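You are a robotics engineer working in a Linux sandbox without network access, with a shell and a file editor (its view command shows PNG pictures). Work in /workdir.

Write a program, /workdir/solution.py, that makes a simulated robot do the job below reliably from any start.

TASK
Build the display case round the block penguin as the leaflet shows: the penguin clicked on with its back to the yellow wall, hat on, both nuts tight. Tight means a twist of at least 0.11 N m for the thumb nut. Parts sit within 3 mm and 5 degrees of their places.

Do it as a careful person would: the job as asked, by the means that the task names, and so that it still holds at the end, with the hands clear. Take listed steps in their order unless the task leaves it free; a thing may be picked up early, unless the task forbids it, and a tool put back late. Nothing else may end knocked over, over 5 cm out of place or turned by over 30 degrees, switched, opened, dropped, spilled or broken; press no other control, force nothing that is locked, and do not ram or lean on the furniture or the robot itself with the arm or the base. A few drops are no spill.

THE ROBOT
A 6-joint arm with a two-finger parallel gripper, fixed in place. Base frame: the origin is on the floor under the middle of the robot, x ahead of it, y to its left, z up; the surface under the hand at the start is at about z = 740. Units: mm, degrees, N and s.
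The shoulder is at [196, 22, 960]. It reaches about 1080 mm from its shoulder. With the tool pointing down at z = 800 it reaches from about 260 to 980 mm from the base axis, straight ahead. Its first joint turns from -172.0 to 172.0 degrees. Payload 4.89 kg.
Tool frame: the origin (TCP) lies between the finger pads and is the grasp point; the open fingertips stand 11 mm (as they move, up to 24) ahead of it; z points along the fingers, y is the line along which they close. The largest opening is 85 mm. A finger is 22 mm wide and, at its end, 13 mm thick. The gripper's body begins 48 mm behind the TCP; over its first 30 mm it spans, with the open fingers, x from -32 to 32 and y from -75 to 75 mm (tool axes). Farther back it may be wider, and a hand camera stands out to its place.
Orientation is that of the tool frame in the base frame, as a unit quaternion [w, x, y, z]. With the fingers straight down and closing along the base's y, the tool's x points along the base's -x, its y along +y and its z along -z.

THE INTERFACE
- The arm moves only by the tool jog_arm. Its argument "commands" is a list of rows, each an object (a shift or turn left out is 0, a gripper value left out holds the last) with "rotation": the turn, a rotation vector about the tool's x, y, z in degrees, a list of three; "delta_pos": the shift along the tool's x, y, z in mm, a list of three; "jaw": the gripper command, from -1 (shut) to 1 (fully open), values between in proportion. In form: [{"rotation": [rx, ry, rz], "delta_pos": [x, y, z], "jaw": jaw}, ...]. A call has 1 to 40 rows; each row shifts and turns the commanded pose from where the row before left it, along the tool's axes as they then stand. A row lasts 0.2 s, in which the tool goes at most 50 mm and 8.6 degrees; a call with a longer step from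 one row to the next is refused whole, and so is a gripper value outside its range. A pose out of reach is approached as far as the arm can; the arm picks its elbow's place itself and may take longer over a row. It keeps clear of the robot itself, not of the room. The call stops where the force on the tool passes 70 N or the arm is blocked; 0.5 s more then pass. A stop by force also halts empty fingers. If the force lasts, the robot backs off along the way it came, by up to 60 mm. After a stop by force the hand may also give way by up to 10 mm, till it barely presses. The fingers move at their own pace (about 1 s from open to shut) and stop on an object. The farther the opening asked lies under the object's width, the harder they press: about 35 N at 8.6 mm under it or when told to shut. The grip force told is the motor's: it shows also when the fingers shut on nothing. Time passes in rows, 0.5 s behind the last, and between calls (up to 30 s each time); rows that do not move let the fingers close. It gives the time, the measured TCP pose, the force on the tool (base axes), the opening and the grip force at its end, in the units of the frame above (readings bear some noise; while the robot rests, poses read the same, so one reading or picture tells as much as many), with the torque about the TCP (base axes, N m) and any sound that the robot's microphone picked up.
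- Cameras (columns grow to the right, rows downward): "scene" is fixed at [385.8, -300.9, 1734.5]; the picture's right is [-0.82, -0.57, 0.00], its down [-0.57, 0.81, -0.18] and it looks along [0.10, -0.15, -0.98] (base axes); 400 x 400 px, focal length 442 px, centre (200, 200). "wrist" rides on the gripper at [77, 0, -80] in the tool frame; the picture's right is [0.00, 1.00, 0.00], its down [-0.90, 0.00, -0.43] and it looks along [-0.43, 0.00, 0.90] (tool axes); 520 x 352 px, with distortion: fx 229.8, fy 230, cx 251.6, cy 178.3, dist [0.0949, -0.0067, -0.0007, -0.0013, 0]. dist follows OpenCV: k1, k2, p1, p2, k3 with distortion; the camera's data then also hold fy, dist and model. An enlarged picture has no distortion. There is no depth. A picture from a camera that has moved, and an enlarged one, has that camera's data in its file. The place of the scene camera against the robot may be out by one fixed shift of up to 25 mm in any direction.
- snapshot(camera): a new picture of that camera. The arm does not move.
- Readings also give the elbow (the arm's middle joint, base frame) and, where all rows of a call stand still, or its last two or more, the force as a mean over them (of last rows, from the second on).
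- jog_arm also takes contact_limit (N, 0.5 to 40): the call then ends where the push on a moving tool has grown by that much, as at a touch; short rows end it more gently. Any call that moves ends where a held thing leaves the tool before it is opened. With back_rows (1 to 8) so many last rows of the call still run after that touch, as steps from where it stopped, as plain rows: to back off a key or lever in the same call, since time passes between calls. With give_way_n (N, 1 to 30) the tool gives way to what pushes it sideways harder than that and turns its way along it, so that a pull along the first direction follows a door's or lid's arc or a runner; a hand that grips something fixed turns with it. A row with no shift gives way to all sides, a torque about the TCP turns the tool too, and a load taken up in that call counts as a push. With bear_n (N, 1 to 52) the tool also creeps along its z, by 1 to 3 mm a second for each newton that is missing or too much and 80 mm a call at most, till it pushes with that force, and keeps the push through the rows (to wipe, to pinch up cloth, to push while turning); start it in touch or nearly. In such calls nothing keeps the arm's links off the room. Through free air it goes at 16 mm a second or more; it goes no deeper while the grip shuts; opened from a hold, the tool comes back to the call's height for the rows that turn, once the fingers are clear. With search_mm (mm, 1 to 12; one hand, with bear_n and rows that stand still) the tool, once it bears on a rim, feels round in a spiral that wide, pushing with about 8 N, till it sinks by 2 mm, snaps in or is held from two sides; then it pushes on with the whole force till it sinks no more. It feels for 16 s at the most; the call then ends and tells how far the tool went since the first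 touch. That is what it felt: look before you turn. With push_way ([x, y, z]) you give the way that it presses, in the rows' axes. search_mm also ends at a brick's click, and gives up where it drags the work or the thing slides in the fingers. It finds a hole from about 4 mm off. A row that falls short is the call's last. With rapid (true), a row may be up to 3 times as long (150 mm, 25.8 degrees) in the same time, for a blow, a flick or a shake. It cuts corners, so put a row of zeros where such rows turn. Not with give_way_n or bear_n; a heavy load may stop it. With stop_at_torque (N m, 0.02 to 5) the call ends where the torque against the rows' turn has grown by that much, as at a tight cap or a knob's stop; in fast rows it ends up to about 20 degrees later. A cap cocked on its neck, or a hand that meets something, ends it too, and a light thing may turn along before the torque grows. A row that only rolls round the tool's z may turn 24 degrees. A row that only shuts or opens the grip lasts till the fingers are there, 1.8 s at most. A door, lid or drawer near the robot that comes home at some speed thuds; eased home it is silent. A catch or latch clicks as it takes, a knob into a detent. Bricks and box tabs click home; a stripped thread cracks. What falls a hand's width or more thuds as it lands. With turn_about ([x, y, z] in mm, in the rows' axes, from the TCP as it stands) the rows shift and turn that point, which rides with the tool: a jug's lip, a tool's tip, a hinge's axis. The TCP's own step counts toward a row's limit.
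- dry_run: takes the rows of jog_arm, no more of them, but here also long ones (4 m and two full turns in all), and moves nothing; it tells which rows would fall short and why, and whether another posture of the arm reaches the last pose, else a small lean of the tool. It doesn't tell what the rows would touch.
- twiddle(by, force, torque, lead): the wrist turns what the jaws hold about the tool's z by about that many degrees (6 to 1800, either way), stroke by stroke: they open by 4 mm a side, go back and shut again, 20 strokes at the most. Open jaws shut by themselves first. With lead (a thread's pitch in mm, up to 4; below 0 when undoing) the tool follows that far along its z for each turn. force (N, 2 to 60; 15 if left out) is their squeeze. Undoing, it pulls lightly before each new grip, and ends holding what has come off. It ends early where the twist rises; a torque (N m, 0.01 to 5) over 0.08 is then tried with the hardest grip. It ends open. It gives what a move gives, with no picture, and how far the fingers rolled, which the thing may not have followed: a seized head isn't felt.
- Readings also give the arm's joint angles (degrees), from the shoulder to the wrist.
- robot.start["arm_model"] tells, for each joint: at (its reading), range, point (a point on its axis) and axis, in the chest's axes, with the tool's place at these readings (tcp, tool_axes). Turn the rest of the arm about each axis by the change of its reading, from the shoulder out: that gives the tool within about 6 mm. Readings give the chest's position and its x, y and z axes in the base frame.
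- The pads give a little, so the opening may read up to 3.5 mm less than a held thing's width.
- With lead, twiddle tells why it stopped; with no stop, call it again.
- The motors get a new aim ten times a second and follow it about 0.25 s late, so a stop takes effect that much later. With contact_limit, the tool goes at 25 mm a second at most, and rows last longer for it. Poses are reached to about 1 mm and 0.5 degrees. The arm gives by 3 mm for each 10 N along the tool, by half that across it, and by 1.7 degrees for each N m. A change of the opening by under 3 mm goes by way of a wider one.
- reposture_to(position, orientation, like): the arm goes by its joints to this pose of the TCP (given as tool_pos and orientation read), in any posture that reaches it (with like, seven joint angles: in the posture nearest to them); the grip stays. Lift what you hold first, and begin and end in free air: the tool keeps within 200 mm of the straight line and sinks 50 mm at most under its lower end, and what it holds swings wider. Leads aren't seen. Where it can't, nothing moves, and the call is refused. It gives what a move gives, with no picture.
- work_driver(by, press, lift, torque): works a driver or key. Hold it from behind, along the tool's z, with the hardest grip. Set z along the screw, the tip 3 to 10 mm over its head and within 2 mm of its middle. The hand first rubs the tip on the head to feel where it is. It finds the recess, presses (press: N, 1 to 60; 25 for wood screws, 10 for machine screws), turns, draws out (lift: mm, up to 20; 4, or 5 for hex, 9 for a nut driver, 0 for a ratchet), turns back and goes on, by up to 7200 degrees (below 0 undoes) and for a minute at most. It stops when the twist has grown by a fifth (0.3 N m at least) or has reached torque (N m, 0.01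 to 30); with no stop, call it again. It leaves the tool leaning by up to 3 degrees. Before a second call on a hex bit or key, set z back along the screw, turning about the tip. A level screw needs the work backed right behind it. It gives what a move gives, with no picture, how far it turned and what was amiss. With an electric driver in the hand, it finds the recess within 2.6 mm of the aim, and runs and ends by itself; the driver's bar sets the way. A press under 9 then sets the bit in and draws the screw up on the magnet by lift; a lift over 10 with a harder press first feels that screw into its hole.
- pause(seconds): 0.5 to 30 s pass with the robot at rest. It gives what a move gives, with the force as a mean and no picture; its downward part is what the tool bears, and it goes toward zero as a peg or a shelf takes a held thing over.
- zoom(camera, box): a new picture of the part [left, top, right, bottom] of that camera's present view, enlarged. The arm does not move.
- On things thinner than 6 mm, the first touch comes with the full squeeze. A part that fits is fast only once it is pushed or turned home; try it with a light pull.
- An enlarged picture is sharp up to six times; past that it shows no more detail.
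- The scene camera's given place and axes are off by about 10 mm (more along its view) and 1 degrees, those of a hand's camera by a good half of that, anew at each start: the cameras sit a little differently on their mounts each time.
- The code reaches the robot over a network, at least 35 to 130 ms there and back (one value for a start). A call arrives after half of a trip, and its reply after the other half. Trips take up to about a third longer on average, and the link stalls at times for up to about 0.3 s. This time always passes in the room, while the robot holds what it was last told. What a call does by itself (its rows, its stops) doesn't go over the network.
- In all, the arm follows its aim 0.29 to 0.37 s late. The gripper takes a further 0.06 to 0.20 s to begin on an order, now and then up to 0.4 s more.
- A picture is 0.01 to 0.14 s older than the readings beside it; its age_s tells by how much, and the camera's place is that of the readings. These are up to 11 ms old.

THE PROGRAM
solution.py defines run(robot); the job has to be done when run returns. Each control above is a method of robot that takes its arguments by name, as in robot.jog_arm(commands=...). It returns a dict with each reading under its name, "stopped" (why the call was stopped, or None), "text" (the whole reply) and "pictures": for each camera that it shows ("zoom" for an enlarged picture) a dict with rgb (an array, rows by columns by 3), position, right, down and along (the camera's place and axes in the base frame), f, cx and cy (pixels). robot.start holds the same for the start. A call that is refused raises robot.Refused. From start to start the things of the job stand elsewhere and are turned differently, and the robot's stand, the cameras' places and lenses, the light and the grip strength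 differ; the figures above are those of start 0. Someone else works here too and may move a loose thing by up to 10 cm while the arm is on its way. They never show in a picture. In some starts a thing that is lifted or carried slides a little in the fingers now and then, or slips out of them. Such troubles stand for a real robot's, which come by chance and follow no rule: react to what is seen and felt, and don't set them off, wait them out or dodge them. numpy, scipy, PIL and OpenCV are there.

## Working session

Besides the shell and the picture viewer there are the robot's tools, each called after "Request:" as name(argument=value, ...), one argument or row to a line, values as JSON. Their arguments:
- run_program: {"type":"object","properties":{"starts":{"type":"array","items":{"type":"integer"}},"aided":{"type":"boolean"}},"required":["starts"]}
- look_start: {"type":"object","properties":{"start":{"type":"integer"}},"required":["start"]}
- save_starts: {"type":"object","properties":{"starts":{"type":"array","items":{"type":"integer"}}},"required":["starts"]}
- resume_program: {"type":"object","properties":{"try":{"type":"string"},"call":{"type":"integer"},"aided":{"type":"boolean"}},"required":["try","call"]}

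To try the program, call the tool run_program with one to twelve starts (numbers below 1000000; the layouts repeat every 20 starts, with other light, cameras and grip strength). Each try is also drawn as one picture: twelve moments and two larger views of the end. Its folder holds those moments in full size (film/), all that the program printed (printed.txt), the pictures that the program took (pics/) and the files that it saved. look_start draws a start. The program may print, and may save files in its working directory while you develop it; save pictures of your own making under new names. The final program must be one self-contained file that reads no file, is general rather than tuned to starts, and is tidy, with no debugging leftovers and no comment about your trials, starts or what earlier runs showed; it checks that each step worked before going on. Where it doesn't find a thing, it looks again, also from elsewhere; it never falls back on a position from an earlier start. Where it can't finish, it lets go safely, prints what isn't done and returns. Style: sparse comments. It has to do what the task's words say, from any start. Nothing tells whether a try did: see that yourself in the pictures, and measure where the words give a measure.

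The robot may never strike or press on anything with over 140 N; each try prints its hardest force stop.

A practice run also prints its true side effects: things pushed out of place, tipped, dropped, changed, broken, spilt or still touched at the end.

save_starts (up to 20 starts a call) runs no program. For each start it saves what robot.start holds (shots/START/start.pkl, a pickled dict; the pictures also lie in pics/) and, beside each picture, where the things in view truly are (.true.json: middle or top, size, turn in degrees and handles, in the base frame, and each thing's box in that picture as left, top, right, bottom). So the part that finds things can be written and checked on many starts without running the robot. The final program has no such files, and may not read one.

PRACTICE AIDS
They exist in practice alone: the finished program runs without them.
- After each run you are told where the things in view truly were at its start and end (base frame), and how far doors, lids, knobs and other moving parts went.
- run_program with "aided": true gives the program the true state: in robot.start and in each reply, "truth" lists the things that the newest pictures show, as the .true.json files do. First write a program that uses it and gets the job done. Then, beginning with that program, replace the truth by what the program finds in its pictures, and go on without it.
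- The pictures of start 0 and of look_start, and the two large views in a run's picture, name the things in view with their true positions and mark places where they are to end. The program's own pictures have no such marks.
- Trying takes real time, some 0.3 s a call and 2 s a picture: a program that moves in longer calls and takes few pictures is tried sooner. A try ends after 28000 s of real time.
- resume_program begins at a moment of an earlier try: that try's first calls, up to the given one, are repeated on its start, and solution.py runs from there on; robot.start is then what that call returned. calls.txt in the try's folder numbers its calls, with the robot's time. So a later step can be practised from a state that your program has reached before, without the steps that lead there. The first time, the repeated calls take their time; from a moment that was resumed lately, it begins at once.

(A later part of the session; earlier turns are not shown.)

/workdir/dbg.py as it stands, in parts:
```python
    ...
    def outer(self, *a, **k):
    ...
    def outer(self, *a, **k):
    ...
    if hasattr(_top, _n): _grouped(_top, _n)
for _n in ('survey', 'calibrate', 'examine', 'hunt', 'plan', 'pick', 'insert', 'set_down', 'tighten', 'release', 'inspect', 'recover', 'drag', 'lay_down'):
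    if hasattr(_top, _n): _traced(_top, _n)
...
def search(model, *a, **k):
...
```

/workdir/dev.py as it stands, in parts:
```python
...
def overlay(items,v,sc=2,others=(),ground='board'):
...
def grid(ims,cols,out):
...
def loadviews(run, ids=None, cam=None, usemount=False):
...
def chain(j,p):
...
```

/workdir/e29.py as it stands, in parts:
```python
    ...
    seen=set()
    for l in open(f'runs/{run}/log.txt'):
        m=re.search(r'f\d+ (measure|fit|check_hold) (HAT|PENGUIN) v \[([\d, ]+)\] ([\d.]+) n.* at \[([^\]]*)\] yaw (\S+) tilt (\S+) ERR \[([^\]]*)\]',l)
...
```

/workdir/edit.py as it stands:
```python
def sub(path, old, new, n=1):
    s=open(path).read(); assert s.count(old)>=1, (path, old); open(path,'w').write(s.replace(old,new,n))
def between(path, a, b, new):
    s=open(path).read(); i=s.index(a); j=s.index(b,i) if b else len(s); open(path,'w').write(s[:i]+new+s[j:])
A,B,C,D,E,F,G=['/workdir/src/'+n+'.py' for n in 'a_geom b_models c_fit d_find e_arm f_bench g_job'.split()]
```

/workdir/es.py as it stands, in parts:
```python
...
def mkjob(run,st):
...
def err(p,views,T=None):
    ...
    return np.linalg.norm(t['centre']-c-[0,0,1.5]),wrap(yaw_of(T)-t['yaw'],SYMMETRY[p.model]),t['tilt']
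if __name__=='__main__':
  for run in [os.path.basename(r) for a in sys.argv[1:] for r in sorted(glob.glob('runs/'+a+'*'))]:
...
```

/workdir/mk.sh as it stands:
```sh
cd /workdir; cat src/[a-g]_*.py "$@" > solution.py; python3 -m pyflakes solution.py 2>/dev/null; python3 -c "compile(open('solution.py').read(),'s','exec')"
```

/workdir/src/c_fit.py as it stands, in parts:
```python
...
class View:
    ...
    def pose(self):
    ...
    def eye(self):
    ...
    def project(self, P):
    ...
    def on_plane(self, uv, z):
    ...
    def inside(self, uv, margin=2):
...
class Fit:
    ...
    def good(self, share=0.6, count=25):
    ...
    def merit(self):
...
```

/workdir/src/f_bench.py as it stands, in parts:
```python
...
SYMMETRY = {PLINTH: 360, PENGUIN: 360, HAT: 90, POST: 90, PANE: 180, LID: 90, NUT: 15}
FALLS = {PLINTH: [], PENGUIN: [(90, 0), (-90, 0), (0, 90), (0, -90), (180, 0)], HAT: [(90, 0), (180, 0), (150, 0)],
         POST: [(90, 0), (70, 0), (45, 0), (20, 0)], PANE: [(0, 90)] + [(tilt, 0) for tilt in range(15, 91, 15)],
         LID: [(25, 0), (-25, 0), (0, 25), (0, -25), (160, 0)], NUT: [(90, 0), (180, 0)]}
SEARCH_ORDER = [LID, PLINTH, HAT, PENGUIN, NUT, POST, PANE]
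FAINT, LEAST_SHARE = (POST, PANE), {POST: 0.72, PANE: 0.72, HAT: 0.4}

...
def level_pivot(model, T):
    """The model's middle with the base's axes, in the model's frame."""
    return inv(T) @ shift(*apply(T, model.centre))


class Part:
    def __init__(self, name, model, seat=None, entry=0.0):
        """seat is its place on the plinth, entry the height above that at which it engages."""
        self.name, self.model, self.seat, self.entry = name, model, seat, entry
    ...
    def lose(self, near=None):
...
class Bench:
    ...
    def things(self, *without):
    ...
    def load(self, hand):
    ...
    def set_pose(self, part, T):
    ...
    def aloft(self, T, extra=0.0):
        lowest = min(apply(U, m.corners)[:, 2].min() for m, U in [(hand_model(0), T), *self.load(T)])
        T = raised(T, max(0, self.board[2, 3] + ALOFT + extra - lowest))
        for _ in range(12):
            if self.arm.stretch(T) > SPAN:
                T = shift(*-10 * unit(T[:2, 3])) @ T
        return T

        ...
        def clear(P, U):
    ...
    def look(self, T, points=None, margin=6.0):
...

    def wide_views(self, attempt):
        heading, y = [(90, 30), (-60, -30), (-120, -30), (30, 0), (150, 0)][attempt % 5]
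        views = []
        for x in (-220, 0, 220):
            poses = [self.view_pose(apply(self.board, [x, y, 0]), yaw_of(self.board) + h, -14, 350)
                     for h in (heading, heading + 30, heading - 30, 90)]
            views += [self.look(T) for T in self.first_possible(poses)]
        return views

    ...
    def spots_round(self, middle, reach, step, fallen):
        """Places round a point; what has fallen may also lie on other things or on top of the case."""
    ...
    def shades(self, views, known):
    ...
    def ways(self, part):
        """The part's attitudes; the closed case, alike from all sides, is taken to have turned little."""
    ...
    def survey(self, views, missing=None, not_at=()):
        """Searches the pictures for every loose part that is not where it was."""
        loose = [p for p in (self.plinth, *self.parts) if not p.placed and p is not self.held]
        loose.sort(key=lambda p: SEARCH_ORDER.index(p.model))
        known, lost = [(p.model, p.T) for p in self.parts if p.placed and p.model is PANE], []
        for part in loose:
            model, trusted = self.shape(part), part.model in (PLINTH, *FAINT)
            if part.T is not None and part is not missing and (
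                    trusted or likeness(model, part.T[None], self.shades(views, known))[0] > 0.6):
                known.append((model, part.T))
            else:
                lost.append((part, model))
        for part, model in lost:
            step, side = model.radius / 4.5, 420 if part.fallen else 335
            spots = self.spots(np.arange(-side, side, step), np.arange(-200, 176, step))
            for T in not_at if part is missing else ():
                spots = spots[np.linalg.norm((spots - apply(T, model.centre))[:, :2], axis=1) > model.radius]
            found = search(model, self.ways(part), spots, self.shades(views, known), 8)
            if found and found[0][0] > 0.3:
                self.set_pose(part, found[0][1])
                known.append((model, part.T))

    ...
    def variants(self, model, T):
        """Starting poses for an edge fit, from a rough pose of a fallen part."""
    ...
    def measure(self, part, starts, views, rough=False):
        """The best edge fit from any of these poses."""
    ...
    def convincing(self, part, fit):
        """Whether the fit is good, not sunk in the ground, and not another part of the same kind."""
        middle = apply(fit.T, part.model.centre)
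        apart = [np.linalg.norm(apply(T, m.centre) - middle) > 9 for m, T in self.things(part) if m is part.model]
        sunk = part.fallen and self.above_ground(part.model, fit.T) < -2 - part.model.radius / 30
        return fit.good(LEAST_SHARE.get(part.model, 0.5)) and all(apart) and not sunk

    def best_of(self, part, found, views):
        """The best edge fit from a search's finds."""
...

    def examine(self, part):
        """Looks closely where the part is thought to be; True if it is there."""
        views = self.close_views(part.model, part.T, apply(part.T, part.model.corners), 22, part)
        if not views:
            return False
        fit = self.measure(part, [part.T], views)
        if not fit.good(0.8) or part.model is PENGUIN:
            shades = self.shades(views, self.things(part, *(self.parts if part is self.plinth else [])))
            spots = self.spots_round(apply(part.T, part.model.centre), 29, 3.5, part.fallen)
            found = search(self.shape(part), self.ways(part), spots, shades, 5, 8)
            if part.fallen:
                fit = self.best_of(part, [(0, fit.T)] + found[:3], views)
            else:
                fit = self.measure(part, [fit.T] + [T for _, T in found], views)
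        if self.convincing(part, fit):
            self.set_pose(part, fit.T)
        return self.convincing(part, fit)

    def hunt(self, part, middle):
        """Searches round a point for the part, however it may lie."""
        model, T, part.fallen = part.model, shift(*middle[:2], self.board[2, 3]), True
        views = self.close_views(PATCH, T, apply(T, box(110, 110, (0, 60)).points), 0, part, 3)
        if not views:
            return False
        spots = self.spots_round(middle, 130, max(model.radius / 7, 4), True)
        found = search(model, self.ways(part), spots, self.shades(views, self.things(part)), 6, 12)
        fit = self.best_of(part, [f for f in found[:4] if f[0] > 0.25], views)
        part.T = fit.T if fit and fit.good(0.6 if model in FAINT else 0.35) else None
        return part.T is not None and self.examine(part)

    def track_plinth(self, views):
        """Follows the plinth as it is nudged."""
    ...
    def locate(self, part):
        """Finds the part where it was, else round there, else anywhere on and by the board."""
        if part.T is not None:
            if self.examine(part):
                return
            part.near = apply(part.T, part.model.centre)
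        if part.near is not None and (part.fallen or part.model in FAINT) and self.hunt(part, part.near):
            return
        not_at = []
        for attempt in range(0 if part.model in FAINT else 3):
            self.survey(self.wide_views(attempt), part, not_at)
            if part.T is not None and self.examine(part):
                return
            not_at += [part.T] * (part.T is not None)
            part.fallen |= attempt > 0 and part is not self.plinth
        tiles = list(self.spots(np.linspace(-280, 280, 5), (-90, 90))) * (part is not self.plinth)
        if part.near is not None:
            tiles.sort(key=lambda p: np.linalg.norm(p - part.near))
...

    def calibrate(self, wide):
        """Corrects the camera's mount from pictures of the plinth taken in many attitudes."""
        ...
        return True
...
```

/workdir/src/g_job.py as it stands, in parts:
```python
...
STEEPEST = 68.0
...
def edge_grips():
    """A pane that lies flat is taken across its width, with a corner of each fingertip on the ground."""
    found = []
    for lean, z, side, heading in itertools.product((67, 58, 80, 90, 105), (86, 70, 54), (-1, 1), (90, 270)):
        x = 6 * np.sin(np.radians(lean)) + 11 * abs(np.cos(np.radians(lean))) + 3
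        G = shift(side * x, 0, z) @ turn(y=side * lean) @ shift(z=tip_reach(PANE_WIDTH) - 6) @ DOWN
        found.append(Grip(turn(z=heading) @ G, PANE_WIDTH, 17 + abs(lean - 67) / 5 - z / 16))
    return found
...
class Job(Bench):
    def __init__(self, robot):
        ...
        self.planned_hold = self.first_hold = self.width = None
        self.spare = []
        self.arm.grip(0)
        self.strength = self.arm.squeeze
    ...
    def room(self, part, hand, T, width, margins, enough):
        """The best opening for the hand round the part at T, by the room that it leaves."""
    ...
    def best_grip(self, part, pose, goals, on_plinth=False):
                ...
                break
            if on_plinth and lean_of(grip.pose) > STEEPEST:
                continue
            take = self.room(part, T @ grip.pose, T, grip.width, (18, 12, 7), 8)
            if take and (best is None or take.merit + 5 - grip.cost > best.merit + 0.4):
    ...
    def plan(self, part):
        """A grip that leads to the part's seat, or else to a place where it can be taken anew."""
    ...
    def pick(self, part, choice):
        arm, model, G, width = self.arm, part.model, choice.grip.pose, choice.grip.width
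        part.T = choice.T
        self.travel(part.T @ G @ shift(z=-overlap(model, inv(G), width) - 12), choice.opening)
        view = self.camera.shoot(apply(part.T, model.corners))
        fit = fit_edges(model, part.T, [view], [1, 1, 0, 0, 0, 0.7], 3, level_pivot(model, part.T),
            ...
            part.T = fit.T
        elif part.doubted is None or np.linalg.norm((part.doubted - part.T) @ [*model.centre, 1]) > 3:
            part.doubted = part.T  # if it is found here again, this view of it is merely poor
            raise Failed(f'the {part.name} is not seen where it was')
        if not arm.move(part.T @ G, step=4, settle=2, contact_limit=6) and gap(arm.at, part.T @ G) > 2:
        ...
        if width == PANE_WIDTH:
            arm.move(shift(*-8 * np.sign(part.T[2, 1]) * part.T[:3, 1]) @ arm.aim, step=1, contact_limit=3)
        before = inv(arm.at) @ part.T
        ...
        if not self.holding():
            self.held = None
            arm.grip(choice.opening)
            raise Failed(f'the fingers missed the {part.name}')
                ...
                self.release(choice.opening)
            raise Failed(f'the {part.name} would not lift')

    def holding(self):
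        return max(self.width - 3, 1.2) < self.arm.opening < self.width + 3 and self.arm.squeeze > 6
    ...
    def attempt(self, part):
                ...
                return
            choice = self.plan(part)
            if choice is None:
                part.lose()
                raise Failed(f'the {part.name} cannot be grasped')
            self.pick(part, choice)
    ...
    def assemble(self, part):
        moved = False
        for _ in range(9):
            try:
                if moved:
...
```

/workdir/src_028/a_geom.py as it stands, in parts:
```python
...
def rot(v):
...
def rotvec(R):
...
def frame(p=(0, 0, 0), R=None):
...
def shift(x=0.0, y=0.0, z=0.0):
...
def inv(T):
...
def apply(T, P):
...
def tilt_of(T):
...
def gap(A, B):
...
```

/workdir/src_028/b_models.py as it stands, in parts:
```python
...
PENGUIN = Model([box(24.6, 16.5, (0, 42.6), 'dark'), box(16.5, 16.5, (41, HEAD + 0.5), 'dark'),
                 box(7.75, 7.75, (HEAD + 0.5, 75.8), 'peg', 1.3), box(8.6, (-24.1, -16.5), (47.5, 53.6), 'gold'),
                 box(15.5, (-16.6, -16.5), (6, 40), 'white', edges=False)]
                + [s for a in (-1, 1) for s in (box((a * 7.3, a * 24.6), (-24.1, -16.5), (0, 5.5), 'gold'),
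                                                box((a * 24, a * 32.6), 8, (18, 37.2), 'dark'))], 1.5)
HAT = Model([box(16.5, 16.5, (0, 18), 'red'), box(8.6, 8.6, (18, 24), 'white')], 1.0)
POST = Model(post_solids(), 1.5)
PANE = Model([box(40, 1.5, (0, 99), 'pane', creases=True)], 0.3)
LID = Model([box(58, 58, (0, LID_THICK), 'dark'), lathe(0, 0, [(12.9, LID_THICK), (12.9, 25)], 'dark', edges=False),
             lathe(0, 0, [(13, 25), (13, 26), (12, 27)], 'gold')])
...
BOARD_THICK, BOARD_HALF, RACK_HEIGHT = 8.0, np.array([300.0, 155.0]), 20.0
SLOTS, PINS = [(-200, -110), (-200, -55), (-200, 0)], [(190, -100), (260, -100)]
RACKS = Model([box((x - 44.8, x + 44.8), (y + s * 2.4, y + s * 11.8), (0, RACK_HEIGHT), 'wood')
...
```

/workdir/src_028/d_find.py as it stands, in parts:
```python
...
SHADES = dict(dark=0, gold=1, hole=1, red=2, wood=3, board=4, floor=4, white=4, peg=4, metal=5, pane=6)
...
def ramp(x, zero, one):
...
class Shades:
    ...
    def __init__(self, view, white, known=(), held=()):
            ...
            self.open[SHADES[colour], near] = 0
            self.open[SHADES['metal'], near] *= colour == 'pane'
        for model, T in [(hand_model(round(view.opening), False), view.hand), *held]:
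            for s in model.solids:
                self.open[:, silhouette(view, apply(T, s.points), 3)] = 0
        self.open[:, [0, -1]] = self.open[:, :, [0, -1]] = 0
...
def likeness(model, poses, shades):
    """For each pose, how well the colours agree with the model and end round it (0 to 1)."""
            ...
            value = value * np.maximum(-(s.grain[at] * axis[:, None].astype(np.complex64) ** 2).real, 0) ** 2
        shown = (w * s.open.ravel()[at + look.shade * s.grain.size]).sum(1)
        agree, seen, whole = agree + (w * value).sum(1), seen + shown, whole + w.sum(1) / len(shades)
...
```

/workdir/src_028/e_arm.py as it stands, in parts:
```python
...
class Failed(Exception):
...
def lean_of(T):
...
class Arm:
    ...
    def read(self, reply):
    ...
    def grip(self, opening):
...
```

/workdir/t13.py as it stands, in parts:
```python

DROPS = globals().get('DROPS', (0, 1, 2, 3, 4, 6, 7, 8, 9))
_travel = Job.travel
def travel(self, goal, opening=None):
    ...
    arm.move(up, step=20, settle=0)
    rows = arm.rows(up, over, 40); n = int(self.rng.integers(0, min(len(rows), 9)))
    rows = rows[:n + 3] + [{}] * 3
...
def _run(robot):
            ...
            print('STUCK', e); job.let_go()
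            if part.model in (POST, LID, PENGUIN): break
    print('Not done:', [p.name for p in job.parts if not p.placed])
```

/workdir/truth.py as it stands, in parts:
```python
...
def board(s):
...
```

View /workdir/v/a.png

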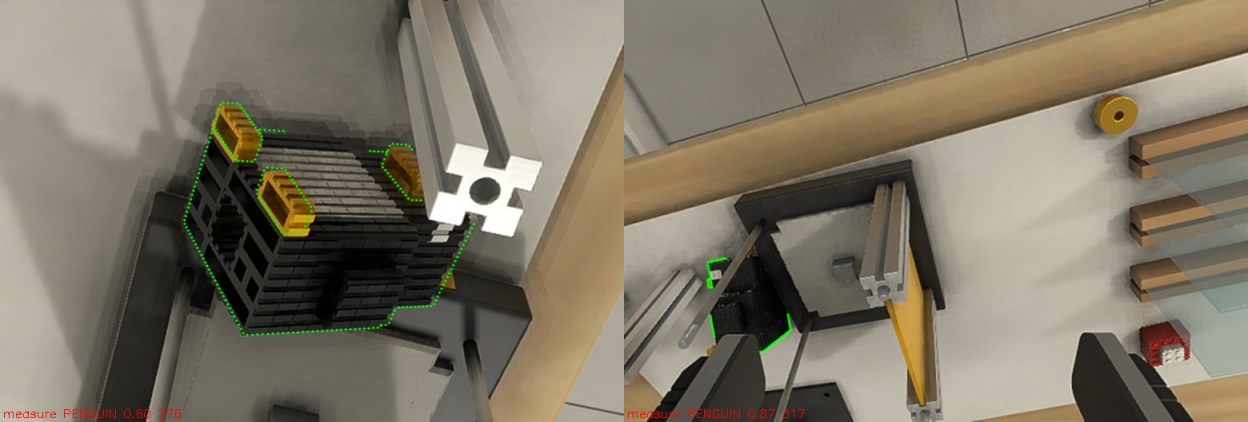

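```bash
cd /workdir && export OMP_NUM_THREADS=1 && python3 - <<'E'
from edit import *
between(F,"    def best_of(self","    def examine(self",'''    def best_of(self, part, found, views):
        """The best edge fit from a search's finds, and from poses scattered round the best of these."""
        def rank(fit):
            return self.convincing(part, fit), fit.merit() * fit.share

        fits, rng = [], np.random.default_rng(0)
        for _, T in found:
            fits.append(self.measure(part, self.variants(part.model, T), views, True))
            if fits[-1].good(0.9, 100) and part.model in FAINT:
                break
        best = max(fits, key=rank, default=None)
        for _ in range(10):
            if best and best.good(0.33) and not best.good(LEAST_SHARE.get(part.model, 0.5) + 0.15):
                pivot, jolt = level_pivot(part.model, best.T), rng.normal(size=3) * part.model.radius / 12
                T = best.T @ pivot @ frame(jolt, rot(rng.normal(size=3) * 7)) @ inv(pivot)
                best = max(best, self.measure(part, [T], views, True), key=rank)
        return best

''')
E
cat > e30.py <<'E'
# replay first hunts after drops
from es import *
def hunts(run):
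    L=open(f'runs/{run}/log.txt').read().split('\n');out=[]
    for i,l in enumerate(L):
        m=re.search(r'> (hunt|examine) (.*)',l)
        if m:
            for l2 in L[i+1:i+9]:
                if '> ' in l2 and '->' not in l2: break
                v=re.search(r'measure \w+ v \[([\d, ]+)\]',l2)
                if v: out.append((m[1],m[2],list(map(int,v[1].split(',')))));break
    return out
def state(run,ids):
    fs=[f for f in sorted(glob.glob(f'runs/{run}/s[0-9]*.pkl')) if int(f[-7:-4])<ids[0]]
    return mkjob(run,pickle.load(open(fs[-1],'rb')))
def replay(run,kind,name,ids):
    j=state(run,ids);vs=loadviews(run,ids,usemount=True);p=[p for p in j.parts if p.name==name][0];p.fallen=True;m=p.model;t=time.time()
    if kind=='hunt':
        mid=np.mean([v.on_plane(v.c,j.board[2,3]) for v in vs],0)
        A=sum(np.eye(3)-np.outer(v.pose[:3,2],v.pose[:3,2]) for v in vs);mid=np.linalg.solve(A,sum((np.eye(3)-np.outer(v.pose[:3,2],v.pose[:3,2]))@v.eye for v in vs))
        found=search(m,j.ways(p),j.spots_round(mid,130,max(m.radius/7,4),True),j.shades(vs,j.things(p)),6,12)
        f=j.best_of(p,[f for f in found[:4] if f[0]>.25],vs)
    else:
        A=sum(np.eye(3)-np.outer(v.pose[:3,2],v.pose[:3,2]) for v in vs);mid=np.linalg.solve(A,sum((np.eye(3)-np.outer(v.pose[:3,2],v.pose[:3,2]))@v.eye for v in vs))
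        found=search(m,j.ways(p),j.spots_round(mid,29,3.5,True),j.shades(vs,j.things(p)),5,8)
        f=j.best_of(p,found[:3],vs)
    print(run,kind,name,ids,f and '%.2f err %.1f'%(f.share,err(p,vs,f.T)[0]),'%.0fs'%(time.time()-t),flush=True)
    return j,p,vs,f
if __name__=='__main__':
    for run,lo,hi in (('031_start6',138,160),('031_start9',16,75)):
        for k,n,ids in hunts(run):
            if lo<=ids[0]<=hi and (k=='hunt' or run=='031_start6' or ids[0] in(22,27,55)): replay(run,k,n,ids)
E
python3 e30.py
```

```text
031_start6 hunt left pane [138, 139, 140] 0.74 err 0.9 15s
031_start6 hunt left pane [141, 142, 143] 0.77 err 0.8 16s
031_start6 examine left pane [144, 145] 0.61 err 1.9 10s
031_start6 hunt left pane [146, 147, 148] 0.53 err 21.7 11s
031_start6 examine left pane [149, 150] 0.62 err 13.7 9s
031_start6 hunt left pane [151, 152, 153] 0.72 err 49.4 9s
031_start6 examine left pane [154, 155] 0.76 err 1.4 8s
031_start6 hunt left pane [156, 157, 158] 0.79 err 269.8 10s
031_start6 examine left pane [159, 160] 0.58 err 253.9 10s
031_start9 hunt penguin [16, 17, 18] 0.39 err 124.8 16s
031_start9 examine penguin [22, 23] 0.25 err 109.9 5s
031_start9 examine penguin [27, 28] 0.62 err 1.6 13s
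031_start9 hunt penguin [29, 30, 31] 0.39 err 118.8 13s
031_start9 hunt penguin [49, 50, 51] 0.52 err 122.9 15s
031_start9 hunt penguin [52, 53, 54] 0.86 err 1.1 10s
031_start9 examine penguin [55, 56] 0.55 err 15.0 15s
031_start9 hunt penguin [57, 58, 59] 0.42 err 114.1 17s
```

```bash
cd /workdir && export OMP_NUM_THREADS=1 && python3 - <<'E'
from edit import *
sub(F,"PENGUIN: [(90, 0), (-90, 0), (0, 90), (0, -90), (180, 0)], HAT: [(90, 0), (180, 0), (150, 0)],\n         POST",
"HAT: [(90, 0), (180, 0), (150, 0)],\n         PENGUIN: [(0, 90), (0, -90), (180, 0)] + [(s * tilt, 0) for s in (-1, 1) for tilt in (65, 90, 115)],\n         POST")
E
cat > e31.py <<'E'
from e30 import *
run='031_start9'
for k,n,ids in hunts(run):
    if ids[0] in (16,29,49,52,27,55,57): 
        j,p,vs,f=replay(run,k,n,ids)
        if ids[0]==52: T=f.T
for ids in ([16,17,18],[29,30,31],[55,56]):
    vs=loadviews(run,ids,usemount=True);sh=j.shades(vs,j.things(p));print(ids,'true likeness',likeness(PENGUIN,T[None],sh),[v.inside(v.project(apply(T,PENGUIN.centre))) for v in vs],j.measure(p,[T],vs).share)
grid([cv2.resize(overlay([(PENGUIN,T)],v,1),None,fx=.8,fy=.8) for v in loadviews(run,[16,17,18,55,56],usemount=True)],3,'v/a.png')
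E
python3 e31.py
```

```text
031_start9 hunt penguin [16, 17, 18] 0.39 err 124.8 17s
031_start9 examine penguin [27, 28] 0.62 err 1.6 13s
031_start9 hunt penguin [29, 30, 31] 0.50 err 119.7 15s
031_start9 hunt penguin [49, 50, 51] 0.52 err 122.9 14s
031_start9 hunt penguin [52, 53, 54] 0.60 err 16.1 16s
031_start9 examine penguin [55, 56] 0.55 err 15.0 13s
031_start9 hunt penguin [57, 58, 59] 0.39 err 103.4 15s
[16, 17, 18] true likeness [0.42] [np.True_, np.True_, np.True_] 0.3944954128440367
[29, 30, 31] true likeness [0.33] [np.True_, np.True_, np.True_] 0.31025641025641026
[55, 56] true likeness [0.34] [np.True_, np.True_] 0.40252707581227437
```

View /workdir/v/a.png

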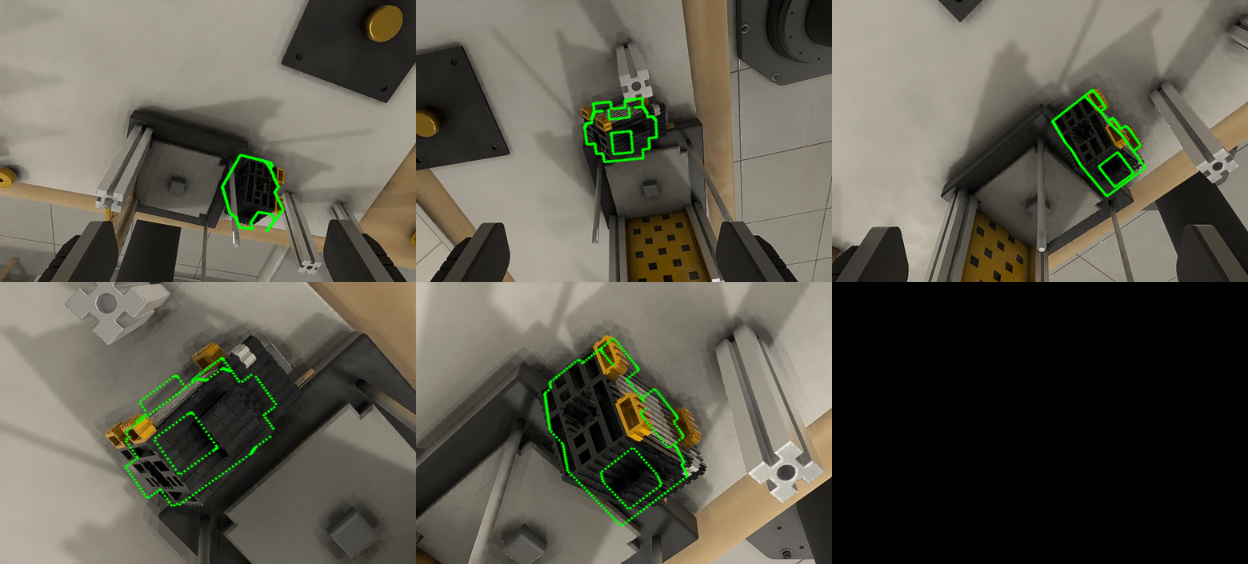

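```bash
cd /workdir && export OMP_NUM_THREADS=1 && cat > e31.py <<'E'
from e30 import *
run='031_start9'
T=pickle.load(open(f'runs/{run}/s028.pkl','rb'))['parts']['penguin'][0]
j=state(run,[16]);p=j.parts[0];p.fallen=True
for ids in ([16,17,18],[29,30,31],[52,53,54],[55,56]):
    vs=loadviews(run,ids,usemount=True);sh=j.shades(vs,j.things(p));f=j.measure(p,[T],vs)
    found=search(PENGUIN,j.ways(p),j.spots_round(apply(T,PENGUIN.centre)+[30,30,0],130,7.4,True),sh,6,12)
    print(ids,'true likeness',likeness(PENGUIN,f.T[None],sh),'%.2f'%f.share,[('%.2f'%s,round(np.linalg.norm((U-f.T)@[*PENGUIN.centre,1])),round(np.linalg.norm(rotvec(inv(U)@f.T)))) for s,U in found])
vs=loadviews(run,[16,17,18],usemount=True);sh=j.shades(vs,j.things(p))
grid([cv2.resize(i,None,fx=.7,fy=.7) for i in [overlay([(PENGUIN,T)],v,1) for v in vs]+[(np.dstack([s.maps[0],s.maps[1],s.open[0]*.3])*255).astype(np.uint8) for s in sh]],3,'v/a.png')
E
python3 e31.py
```

```text
Traceback (most recent call last):
  File "/workdir/e31.py", line 6, in <module>
    vs=loadviews(run,ids,usemount=True);sh=j.shades(vs,j.things(p));f=j.measure(p,[T],vs)
                                                                      ~~~~~~~~~^^^^^^^^^^
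  File "solution_src", line 1035, in measure
  File "solution_src", line 814, in level_pivot
  File "solution_src", line 45, in inv
    w=h/(h+12)/(1+mi**2)**2/(0.3**2+px**2)
          ~~~~^^~~~
TypeError: 'NoneType' object is not subscriptable
```

View /workdir/v/a.png

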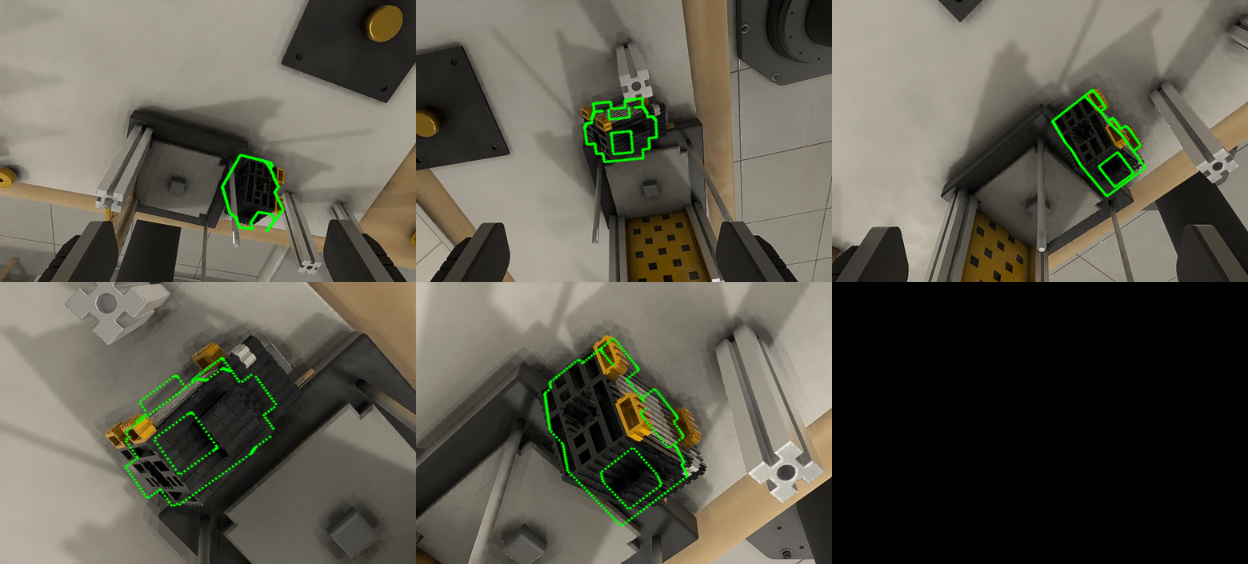

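```bash
cd /workdir && export OMP_NUM_THREADS=1 && sed -i "s|^T=pickle.*|T=replay(run,'examine','penguin',[27,28])[3].T;pickle.dump(T,open('v/pg.pkl','wb'))|" e31.py && python3 e31.py
```

```text
031_start9 examine penguin [27, 28] 0.62 err 1.6 18s
[16, 17, 18] true likeness [0.69] 0.71 [('0.87', 108, 171), ('0.86', 108, 127), ('0.86', 109, 136), ('0.84', 107, 124), ('0.82', 118, 156), ('0.80', 114, 175)]
[29, 30, 31] true likeness [0.72] 0.71 [('0.83', 118, 125), ('0.81', 125, 156), ('0.80', 127, 150), ('0.80', 126, 156), ('0.80', 128, 126), ('0.77', 112, 153)]
[52, 53, 54] true likeness [0.92] 0.86 [('0.93', 12, 81), ('0.92', 17, 123), ('0.91', 9, 62), ('0.91', 12, 120), ('0.90', 15, 100), ('0.89', 20, 153)]
[55, 56] true likeness [0.82] 0.54 [('0.71', 101, 165), ('0.68', 104, 158), ('0.67', 109, 92), ('0.65', 106, 152), ('0.64', 106, 150), ('0.64', 116, 173)]
```

View /workdir/v/a.png

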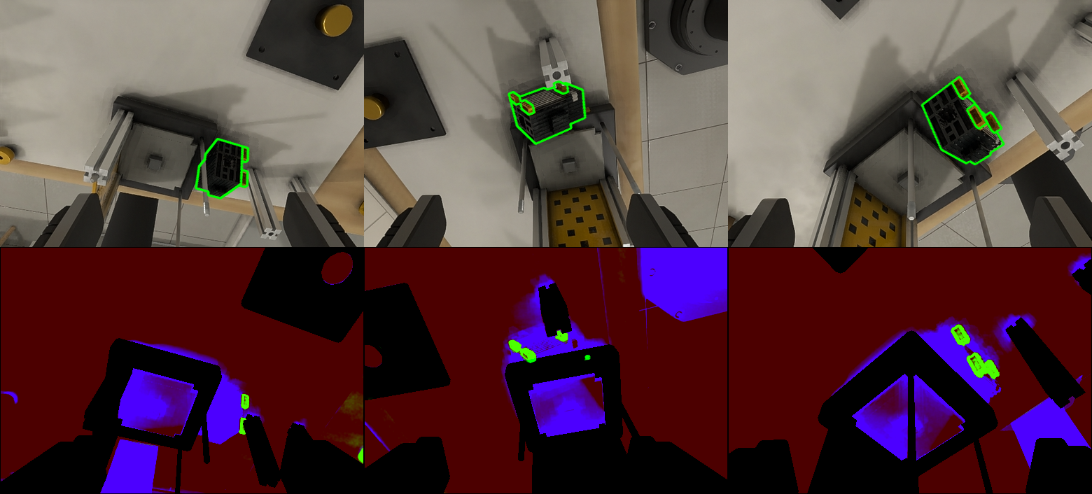

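```bash
cd /workdir && export OMP_NUM_THREADS=1 && python3 - <<'E'
from edit import *
sub(D,"""            self.open[SHADES['metal'], near] *= colour == 'pane'
""","""            self.open[SHADES['metal'], near] *= colour == 'pane'
            if colour == 'floor':  # in shadow it comes close to dark
                self.maps[SHADES['dark'], near] *= ramp(level[near], 0.34, 0.24)
""")
sub(D,"""        shown = (w *""","""        if model is PENGUIN:  # its beak and feet tell how it lies
            value = value - 3 * (look.shade != SHADES['gold']) * s.maps[SHADES['gold']].ravel()[at]
        shown = (w *""")
E
cat > e31.py <<'E'
from e30 import *
run='031_start9'
T=pickle.load(open('v/pg.pkl','rb'))
j=state(run,[16]);p=j.parts[0];p.fallen=True
for ids in ([16,17,18],[29,30,31],[52,53,54],[55,56],[22,23],[27,28]):
    vs=loadviews(run,ids,usemount=True);sh=j.shades(vs,j.things(p));f=j.measure(p,[T],vs)
    found=search(PENGUIN,j.ways(p),j.spots_round(apply(T,PENGUIN.centre)+[30,30,0],130,7.4,True) if len(ids)>2 else j.spots_round(apply(T,PENGUIN.centre),29,3.5,True),sh,6,12)
    print(ids,'true likeness',likeness(PENGUIN,f.T[None],sh),'%.2f'%f.share,' '.join('%.2f/%d/%d'%(s,round(np.linalg.norm((U-f.T)@[*PENGUIN.centre,1])),round(np.linalg.norm(rotvec(inv(U)@f.T)))) for s,U in found))
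E
python3 e31.py
```

```text
[16, 17, 18] true likeness [0.68] 0.71 0.84/138/173 0.81/135/163 0.80/131/135 0.79/141/111 0.78/136/153 0.77/141/101
[29, 30, 31] true likeness [0.69] 0.71 0.60/27/76 0.59/21/163 0.59/21/169 0.59/9/88 0.53/25/122 0.52/18/177
[52, 53, 54] true likeness [0.93] 0.86 0.94/11/112 0.93/12/112 0.92/12/78 0.92/15/117 0.90/21/107 0.88/18/154
[55, 56] true likeness [0.77] 0.54 0.81/3/6 0.62/21/151 0.56/11/143 0.55/15/125 0.54/43/134 0.45/19/162
[22, 23] true likeness [0.67] 0.98 1.00/32/87 0.77/45/129 0.76/31/104 0.74/29/128 0.65/33/159 0.60/25/120
[27, 28] true likeness [0.71] 0.64 0.76/3/11 0.70/13/136 0.69/26/178 0.68/21/164 0.66/30/171 0.64/20/89
```

```bash
cd /workdir && export OMP_NUM_THREADS=1 && python3 - <<'E'
from edit import *
sub(F,"{POST: 0.72, PANE: 0.72, HAT: 0.4}","{POST: 0.72, PANE: 0.72, PENGUIN: 0.57, HAT: 0.4}")
sub(B,"[(-200, -110), (-200, -55), (-200, 0)]","[(-200, 0), (-200, -55), (-200, -110)]")
sub(F,'''    return inv(T) @ shift(*apply(T, model.centre))
''','''    return inv(T) @ shift(*apply(T, model.centre))


def distance(model, T, U):
    return np.linalg.norm((T - U) @ [*model.centre, 1])
''')
sub(F,'''        middle = apply(fit.T, part.model.centre)
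        apart = [np.linalg.norm(apply(T, m.centre) - middle) > 9 for m, T in self.things(part) if m is part.model]
''','''        apart = [distance(m, T, fit.T) > 9 for m, T in self.things(part) if m is part.model]
''')
sub(G,"np.linalg.norm((part.doubted - part.T) @ [*model.centre, 1]) > 3","distance(model, part.doubted, part.T) > 3")
sub(F,'''    def examine(self, part):
        """Looks closely where the part is thought to be; True if it is there."""''','''    def examine(self, part, just_seen=False):
        """Looks closely where the part is thought to be; True if it is there."""''')
sub(F,'''        fit = self.measure(part, [part.T], views)
        if not fit''','''        fit = self.measure(part, [part.T], views)
        confirmed = just_seen and fit.good(0.55) and distance(part.model, fit.T, part.T) < 3
        if not fit''')
sub(F,'''            self.set_pose(part, fit.T)
        return self.convincing(part, fit)
''','''            self.set_pose(part, fit.T)
        return self.convincing(part, fit) or confirmed
''')
sub(F,"return part.T is not None and self.examine(part)\n\n    def track","return part.T is not None and self.examine(part, self.convincing(part, fit))\n\n    def track")
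sub(F,"def wide_views(self, attempt):","def wide_views(self, attempt, xs=(-220, 0, 220)):")
sub(F,"for x in (-220, 0, 220):\n","for x in xs:\n")
sub(F,"side = model.radius / 4.5, 420 if part.fallen else 335","side = model.radius / 4.5, 620 if part.fallen else 335")
sub(F,"np.arange(-200, 176, step))\n","np.arange(-200, 260 if part.fallen else 176, step))\n")
sub(F,"            self.survey(self.wide_views(attempt), part, not_at)\n","            self.survey(self.wide_views(attempt, range(-440, 441, 220) if part.fallen else (-220, 0, 220)), part, not_at)\n")
sub(F,'''    def calibrate(self, wide):''','''    def look_round(self, part):
        """Brings the other loose parts up to date, and those next to this one closely."""
        T = part.T
        self.survey(self.wide_views(0))
        part.T = T
        for other in self.parts:
            if other is not part and not other.placed and other.T is not None and gap(other.T, T) < 110:
                self.examine(other)

    def swap(self, part):
        """Makes the next loose part of the same kind stand for this one; taking that may free this one too."""
        alike = [p for p in self.parts if p.model is part.model and not p.placed]
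        states = [(p.T, p.near, p.fallen) for p in alike]
        for p, state in zip(alike, states[1:] + states[:1]):
            p.T, p.near, p.fallen = state

    def calibrate(self, wide):''')
sub(G,'''    """A pane that lies flat is taken across its width, with a corner of each fingertip on the ground."""
    found = []
    for lean, z, side, heading in itertools.product((67, 58, 80, 90, 105), (86, 70, 54), (-1, 1), (90, 270)):''',
'''    """A pane with no room behind it is taken across its width, by a corner of each fingertip."""
    found = []
    for lean, z, side, heading in itertools.product((0, 25, 45, 58, 67, 80, 90, 105), (86, 70, 54), (-1, 1), (90, 270)):''')
sub(G,"17 + abs(lean - 67) / 5 - z / 16","17 + min(abs(lean - 67) / 5, 5) - z / 16")
sub(G,"-8 * np.sign(part.T[2, 1]) * part.T[:3, 1]","-8 * np.sign(G[1, 3]) * part.T[:3, 1]")
sub(G,"        self.spare = []\n        self.arm.grip(0)","        self.spare, self.shunned, self.unsure = [], [], False\n        self.arm.grip(0)")
sub(G,'''            if on_plinth and lean_of(grip.pose) > STEEPEST:
                continue
            take = self.room(part, T @ grip.pose, T,''','''            hand = T @ grip.pose
            if on_plinth and lean_of(grip.pose) > STEEPEST or any(
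                    gap(hand, U) < 8 and np.abs(np.diag(inv(U) @ hand)).min() > 0.97 for U in self.shunned):
                continue
            take = self.room(part, hand, T,''')
sub(G,'''        part.T = choice.T
        self.travel(''','''        part.T = choice.T
        self.shunned.append(part.T @ G)  # unless it works
        self.travel(''')
sub(G,"            part.doubted = part.T  # if","            part.doubted = part.T  # if")
sub(G,'''            raise Failed(f'the {part.name} is not seen where it was')''','''            self.shunned.pop()
            raise Failed(f'the {part.name} is not seen where it was')''')
sub(G,'''            raise Failed(f'the {part.name} would not lift')
''','''            raise Failed(f'the {part.name} would not lift')
        self.shunned.clear()
''')
sub(G,'''            self.held = None
            part.lose(at''','''            self.held, self.unsure = None, True
            part.lose(at''')
sub(G,'''            choice = self.plan(part)
            if choice is None:
                part.lose()
                raise''','''            if self.unsure or self.shunned:
                self.look_round(part)
            self.unsure, choice = False, self.plan(part)
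            if choice is None:
                self.shunned.clear()
                self.swap(part)
                self.unsure = True
                raise''')
E
grep -n "part.lose()" src/*.py; cat > e32.py <<'E'
from e30 import *
for run,ids,nb in (('031_start7',[117,118],1),('031_start7',[120,121],1),('031_start6',[138,139,140],1)):
    j,p,vs,f=replay(run,'hunt' if len(ids)>2 else 'examine','left pane',ids);p.T=f.T;j.arm.aim=vs[-1].hand
    for o in j.parts[5:7]:
        g=j.measure(o,[o.T],vs);print(o.name,g.share,tilt_of(g.T),err(o,vs,g.T));o.T=g.T
    t=time.time();print(chain(j,p),time.time()-t)
E
python3 e32.py
```

```text
src/g_job.py:384:        part.lose()
031_start7 examine left pane [117, 118] 0.92 err 0.8 3s
right pane 0.8878205128205128 4.121347564404863 (np.float64(1.0576623292322418), np.float64(0.327115848964354), 4)
front pane 0.8967391304347826 2.159974141702815 (np.float64(1.5407053802905946), np.float64(-0.2840199626328399), 2)
 [w80 r8 25>58 up 1.0] [w3 r8 0>0 SEAT] 23.924891710281372
031_start7 examine left pane [120, 121] 0.89 err 1.3 6s
right pane 0.61198738170347 2.528890802018088 (np.float64(3.342959818100862), np.float64(0.232937026841455), 4)
front pane 0.9100719424460432 3.7382687799558405 (np.float64(0.8401531306875404), np.float64(0.09736234988096726), 4)
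 [w3 r2 15>0 SEAT] 3.822282314300537
031_start6 hunt left pane [138, 139, 140] 0.74 err 0.9 13s
right pane 0.7276887871853547 3.839310636136891 (np.float64(0.9352645872814079), np.float64(-0.392732693045474), 4)
front pane 0.744 1.6323875384301716 (np.float64(0.5475003256373723), np.float64(-0.2670524964573815), 2)
 [w3 r1 38>0 up 1.0] [w3 r8 0>0 SEAT] 18.247663021087646
```

```bash
cd /workdir && python3 - <<'E'
from edit import *
sub(G,"                self.swap(part)\n                self.unsure = True\n","                part.fallen = self.unsure = True\n                self.swap(part)\n")
sub(G,"for _ in range(9):\n            try","for _ in range(12):\n            try")
sub('t13.py',"(POST, LID, PENGUIN)","(POST, LID, PENGUIN, PANE)")
sub('t13.py',"(0, 1, 2, 3, 4, 6, 7, 8, 9)","(0, 1, 2, 4, 5, 6, 7, 8)")
sub('t13.py',"min(len(rows), 9)","min(len(rows), 7)")
sub('dbg.py',"'drag', 'lay_down')","'drag', 'lay_down', 'look_round', 'swap')")
E
sh mk.sh dbg.py t13.py
```

```text
(no output)
```

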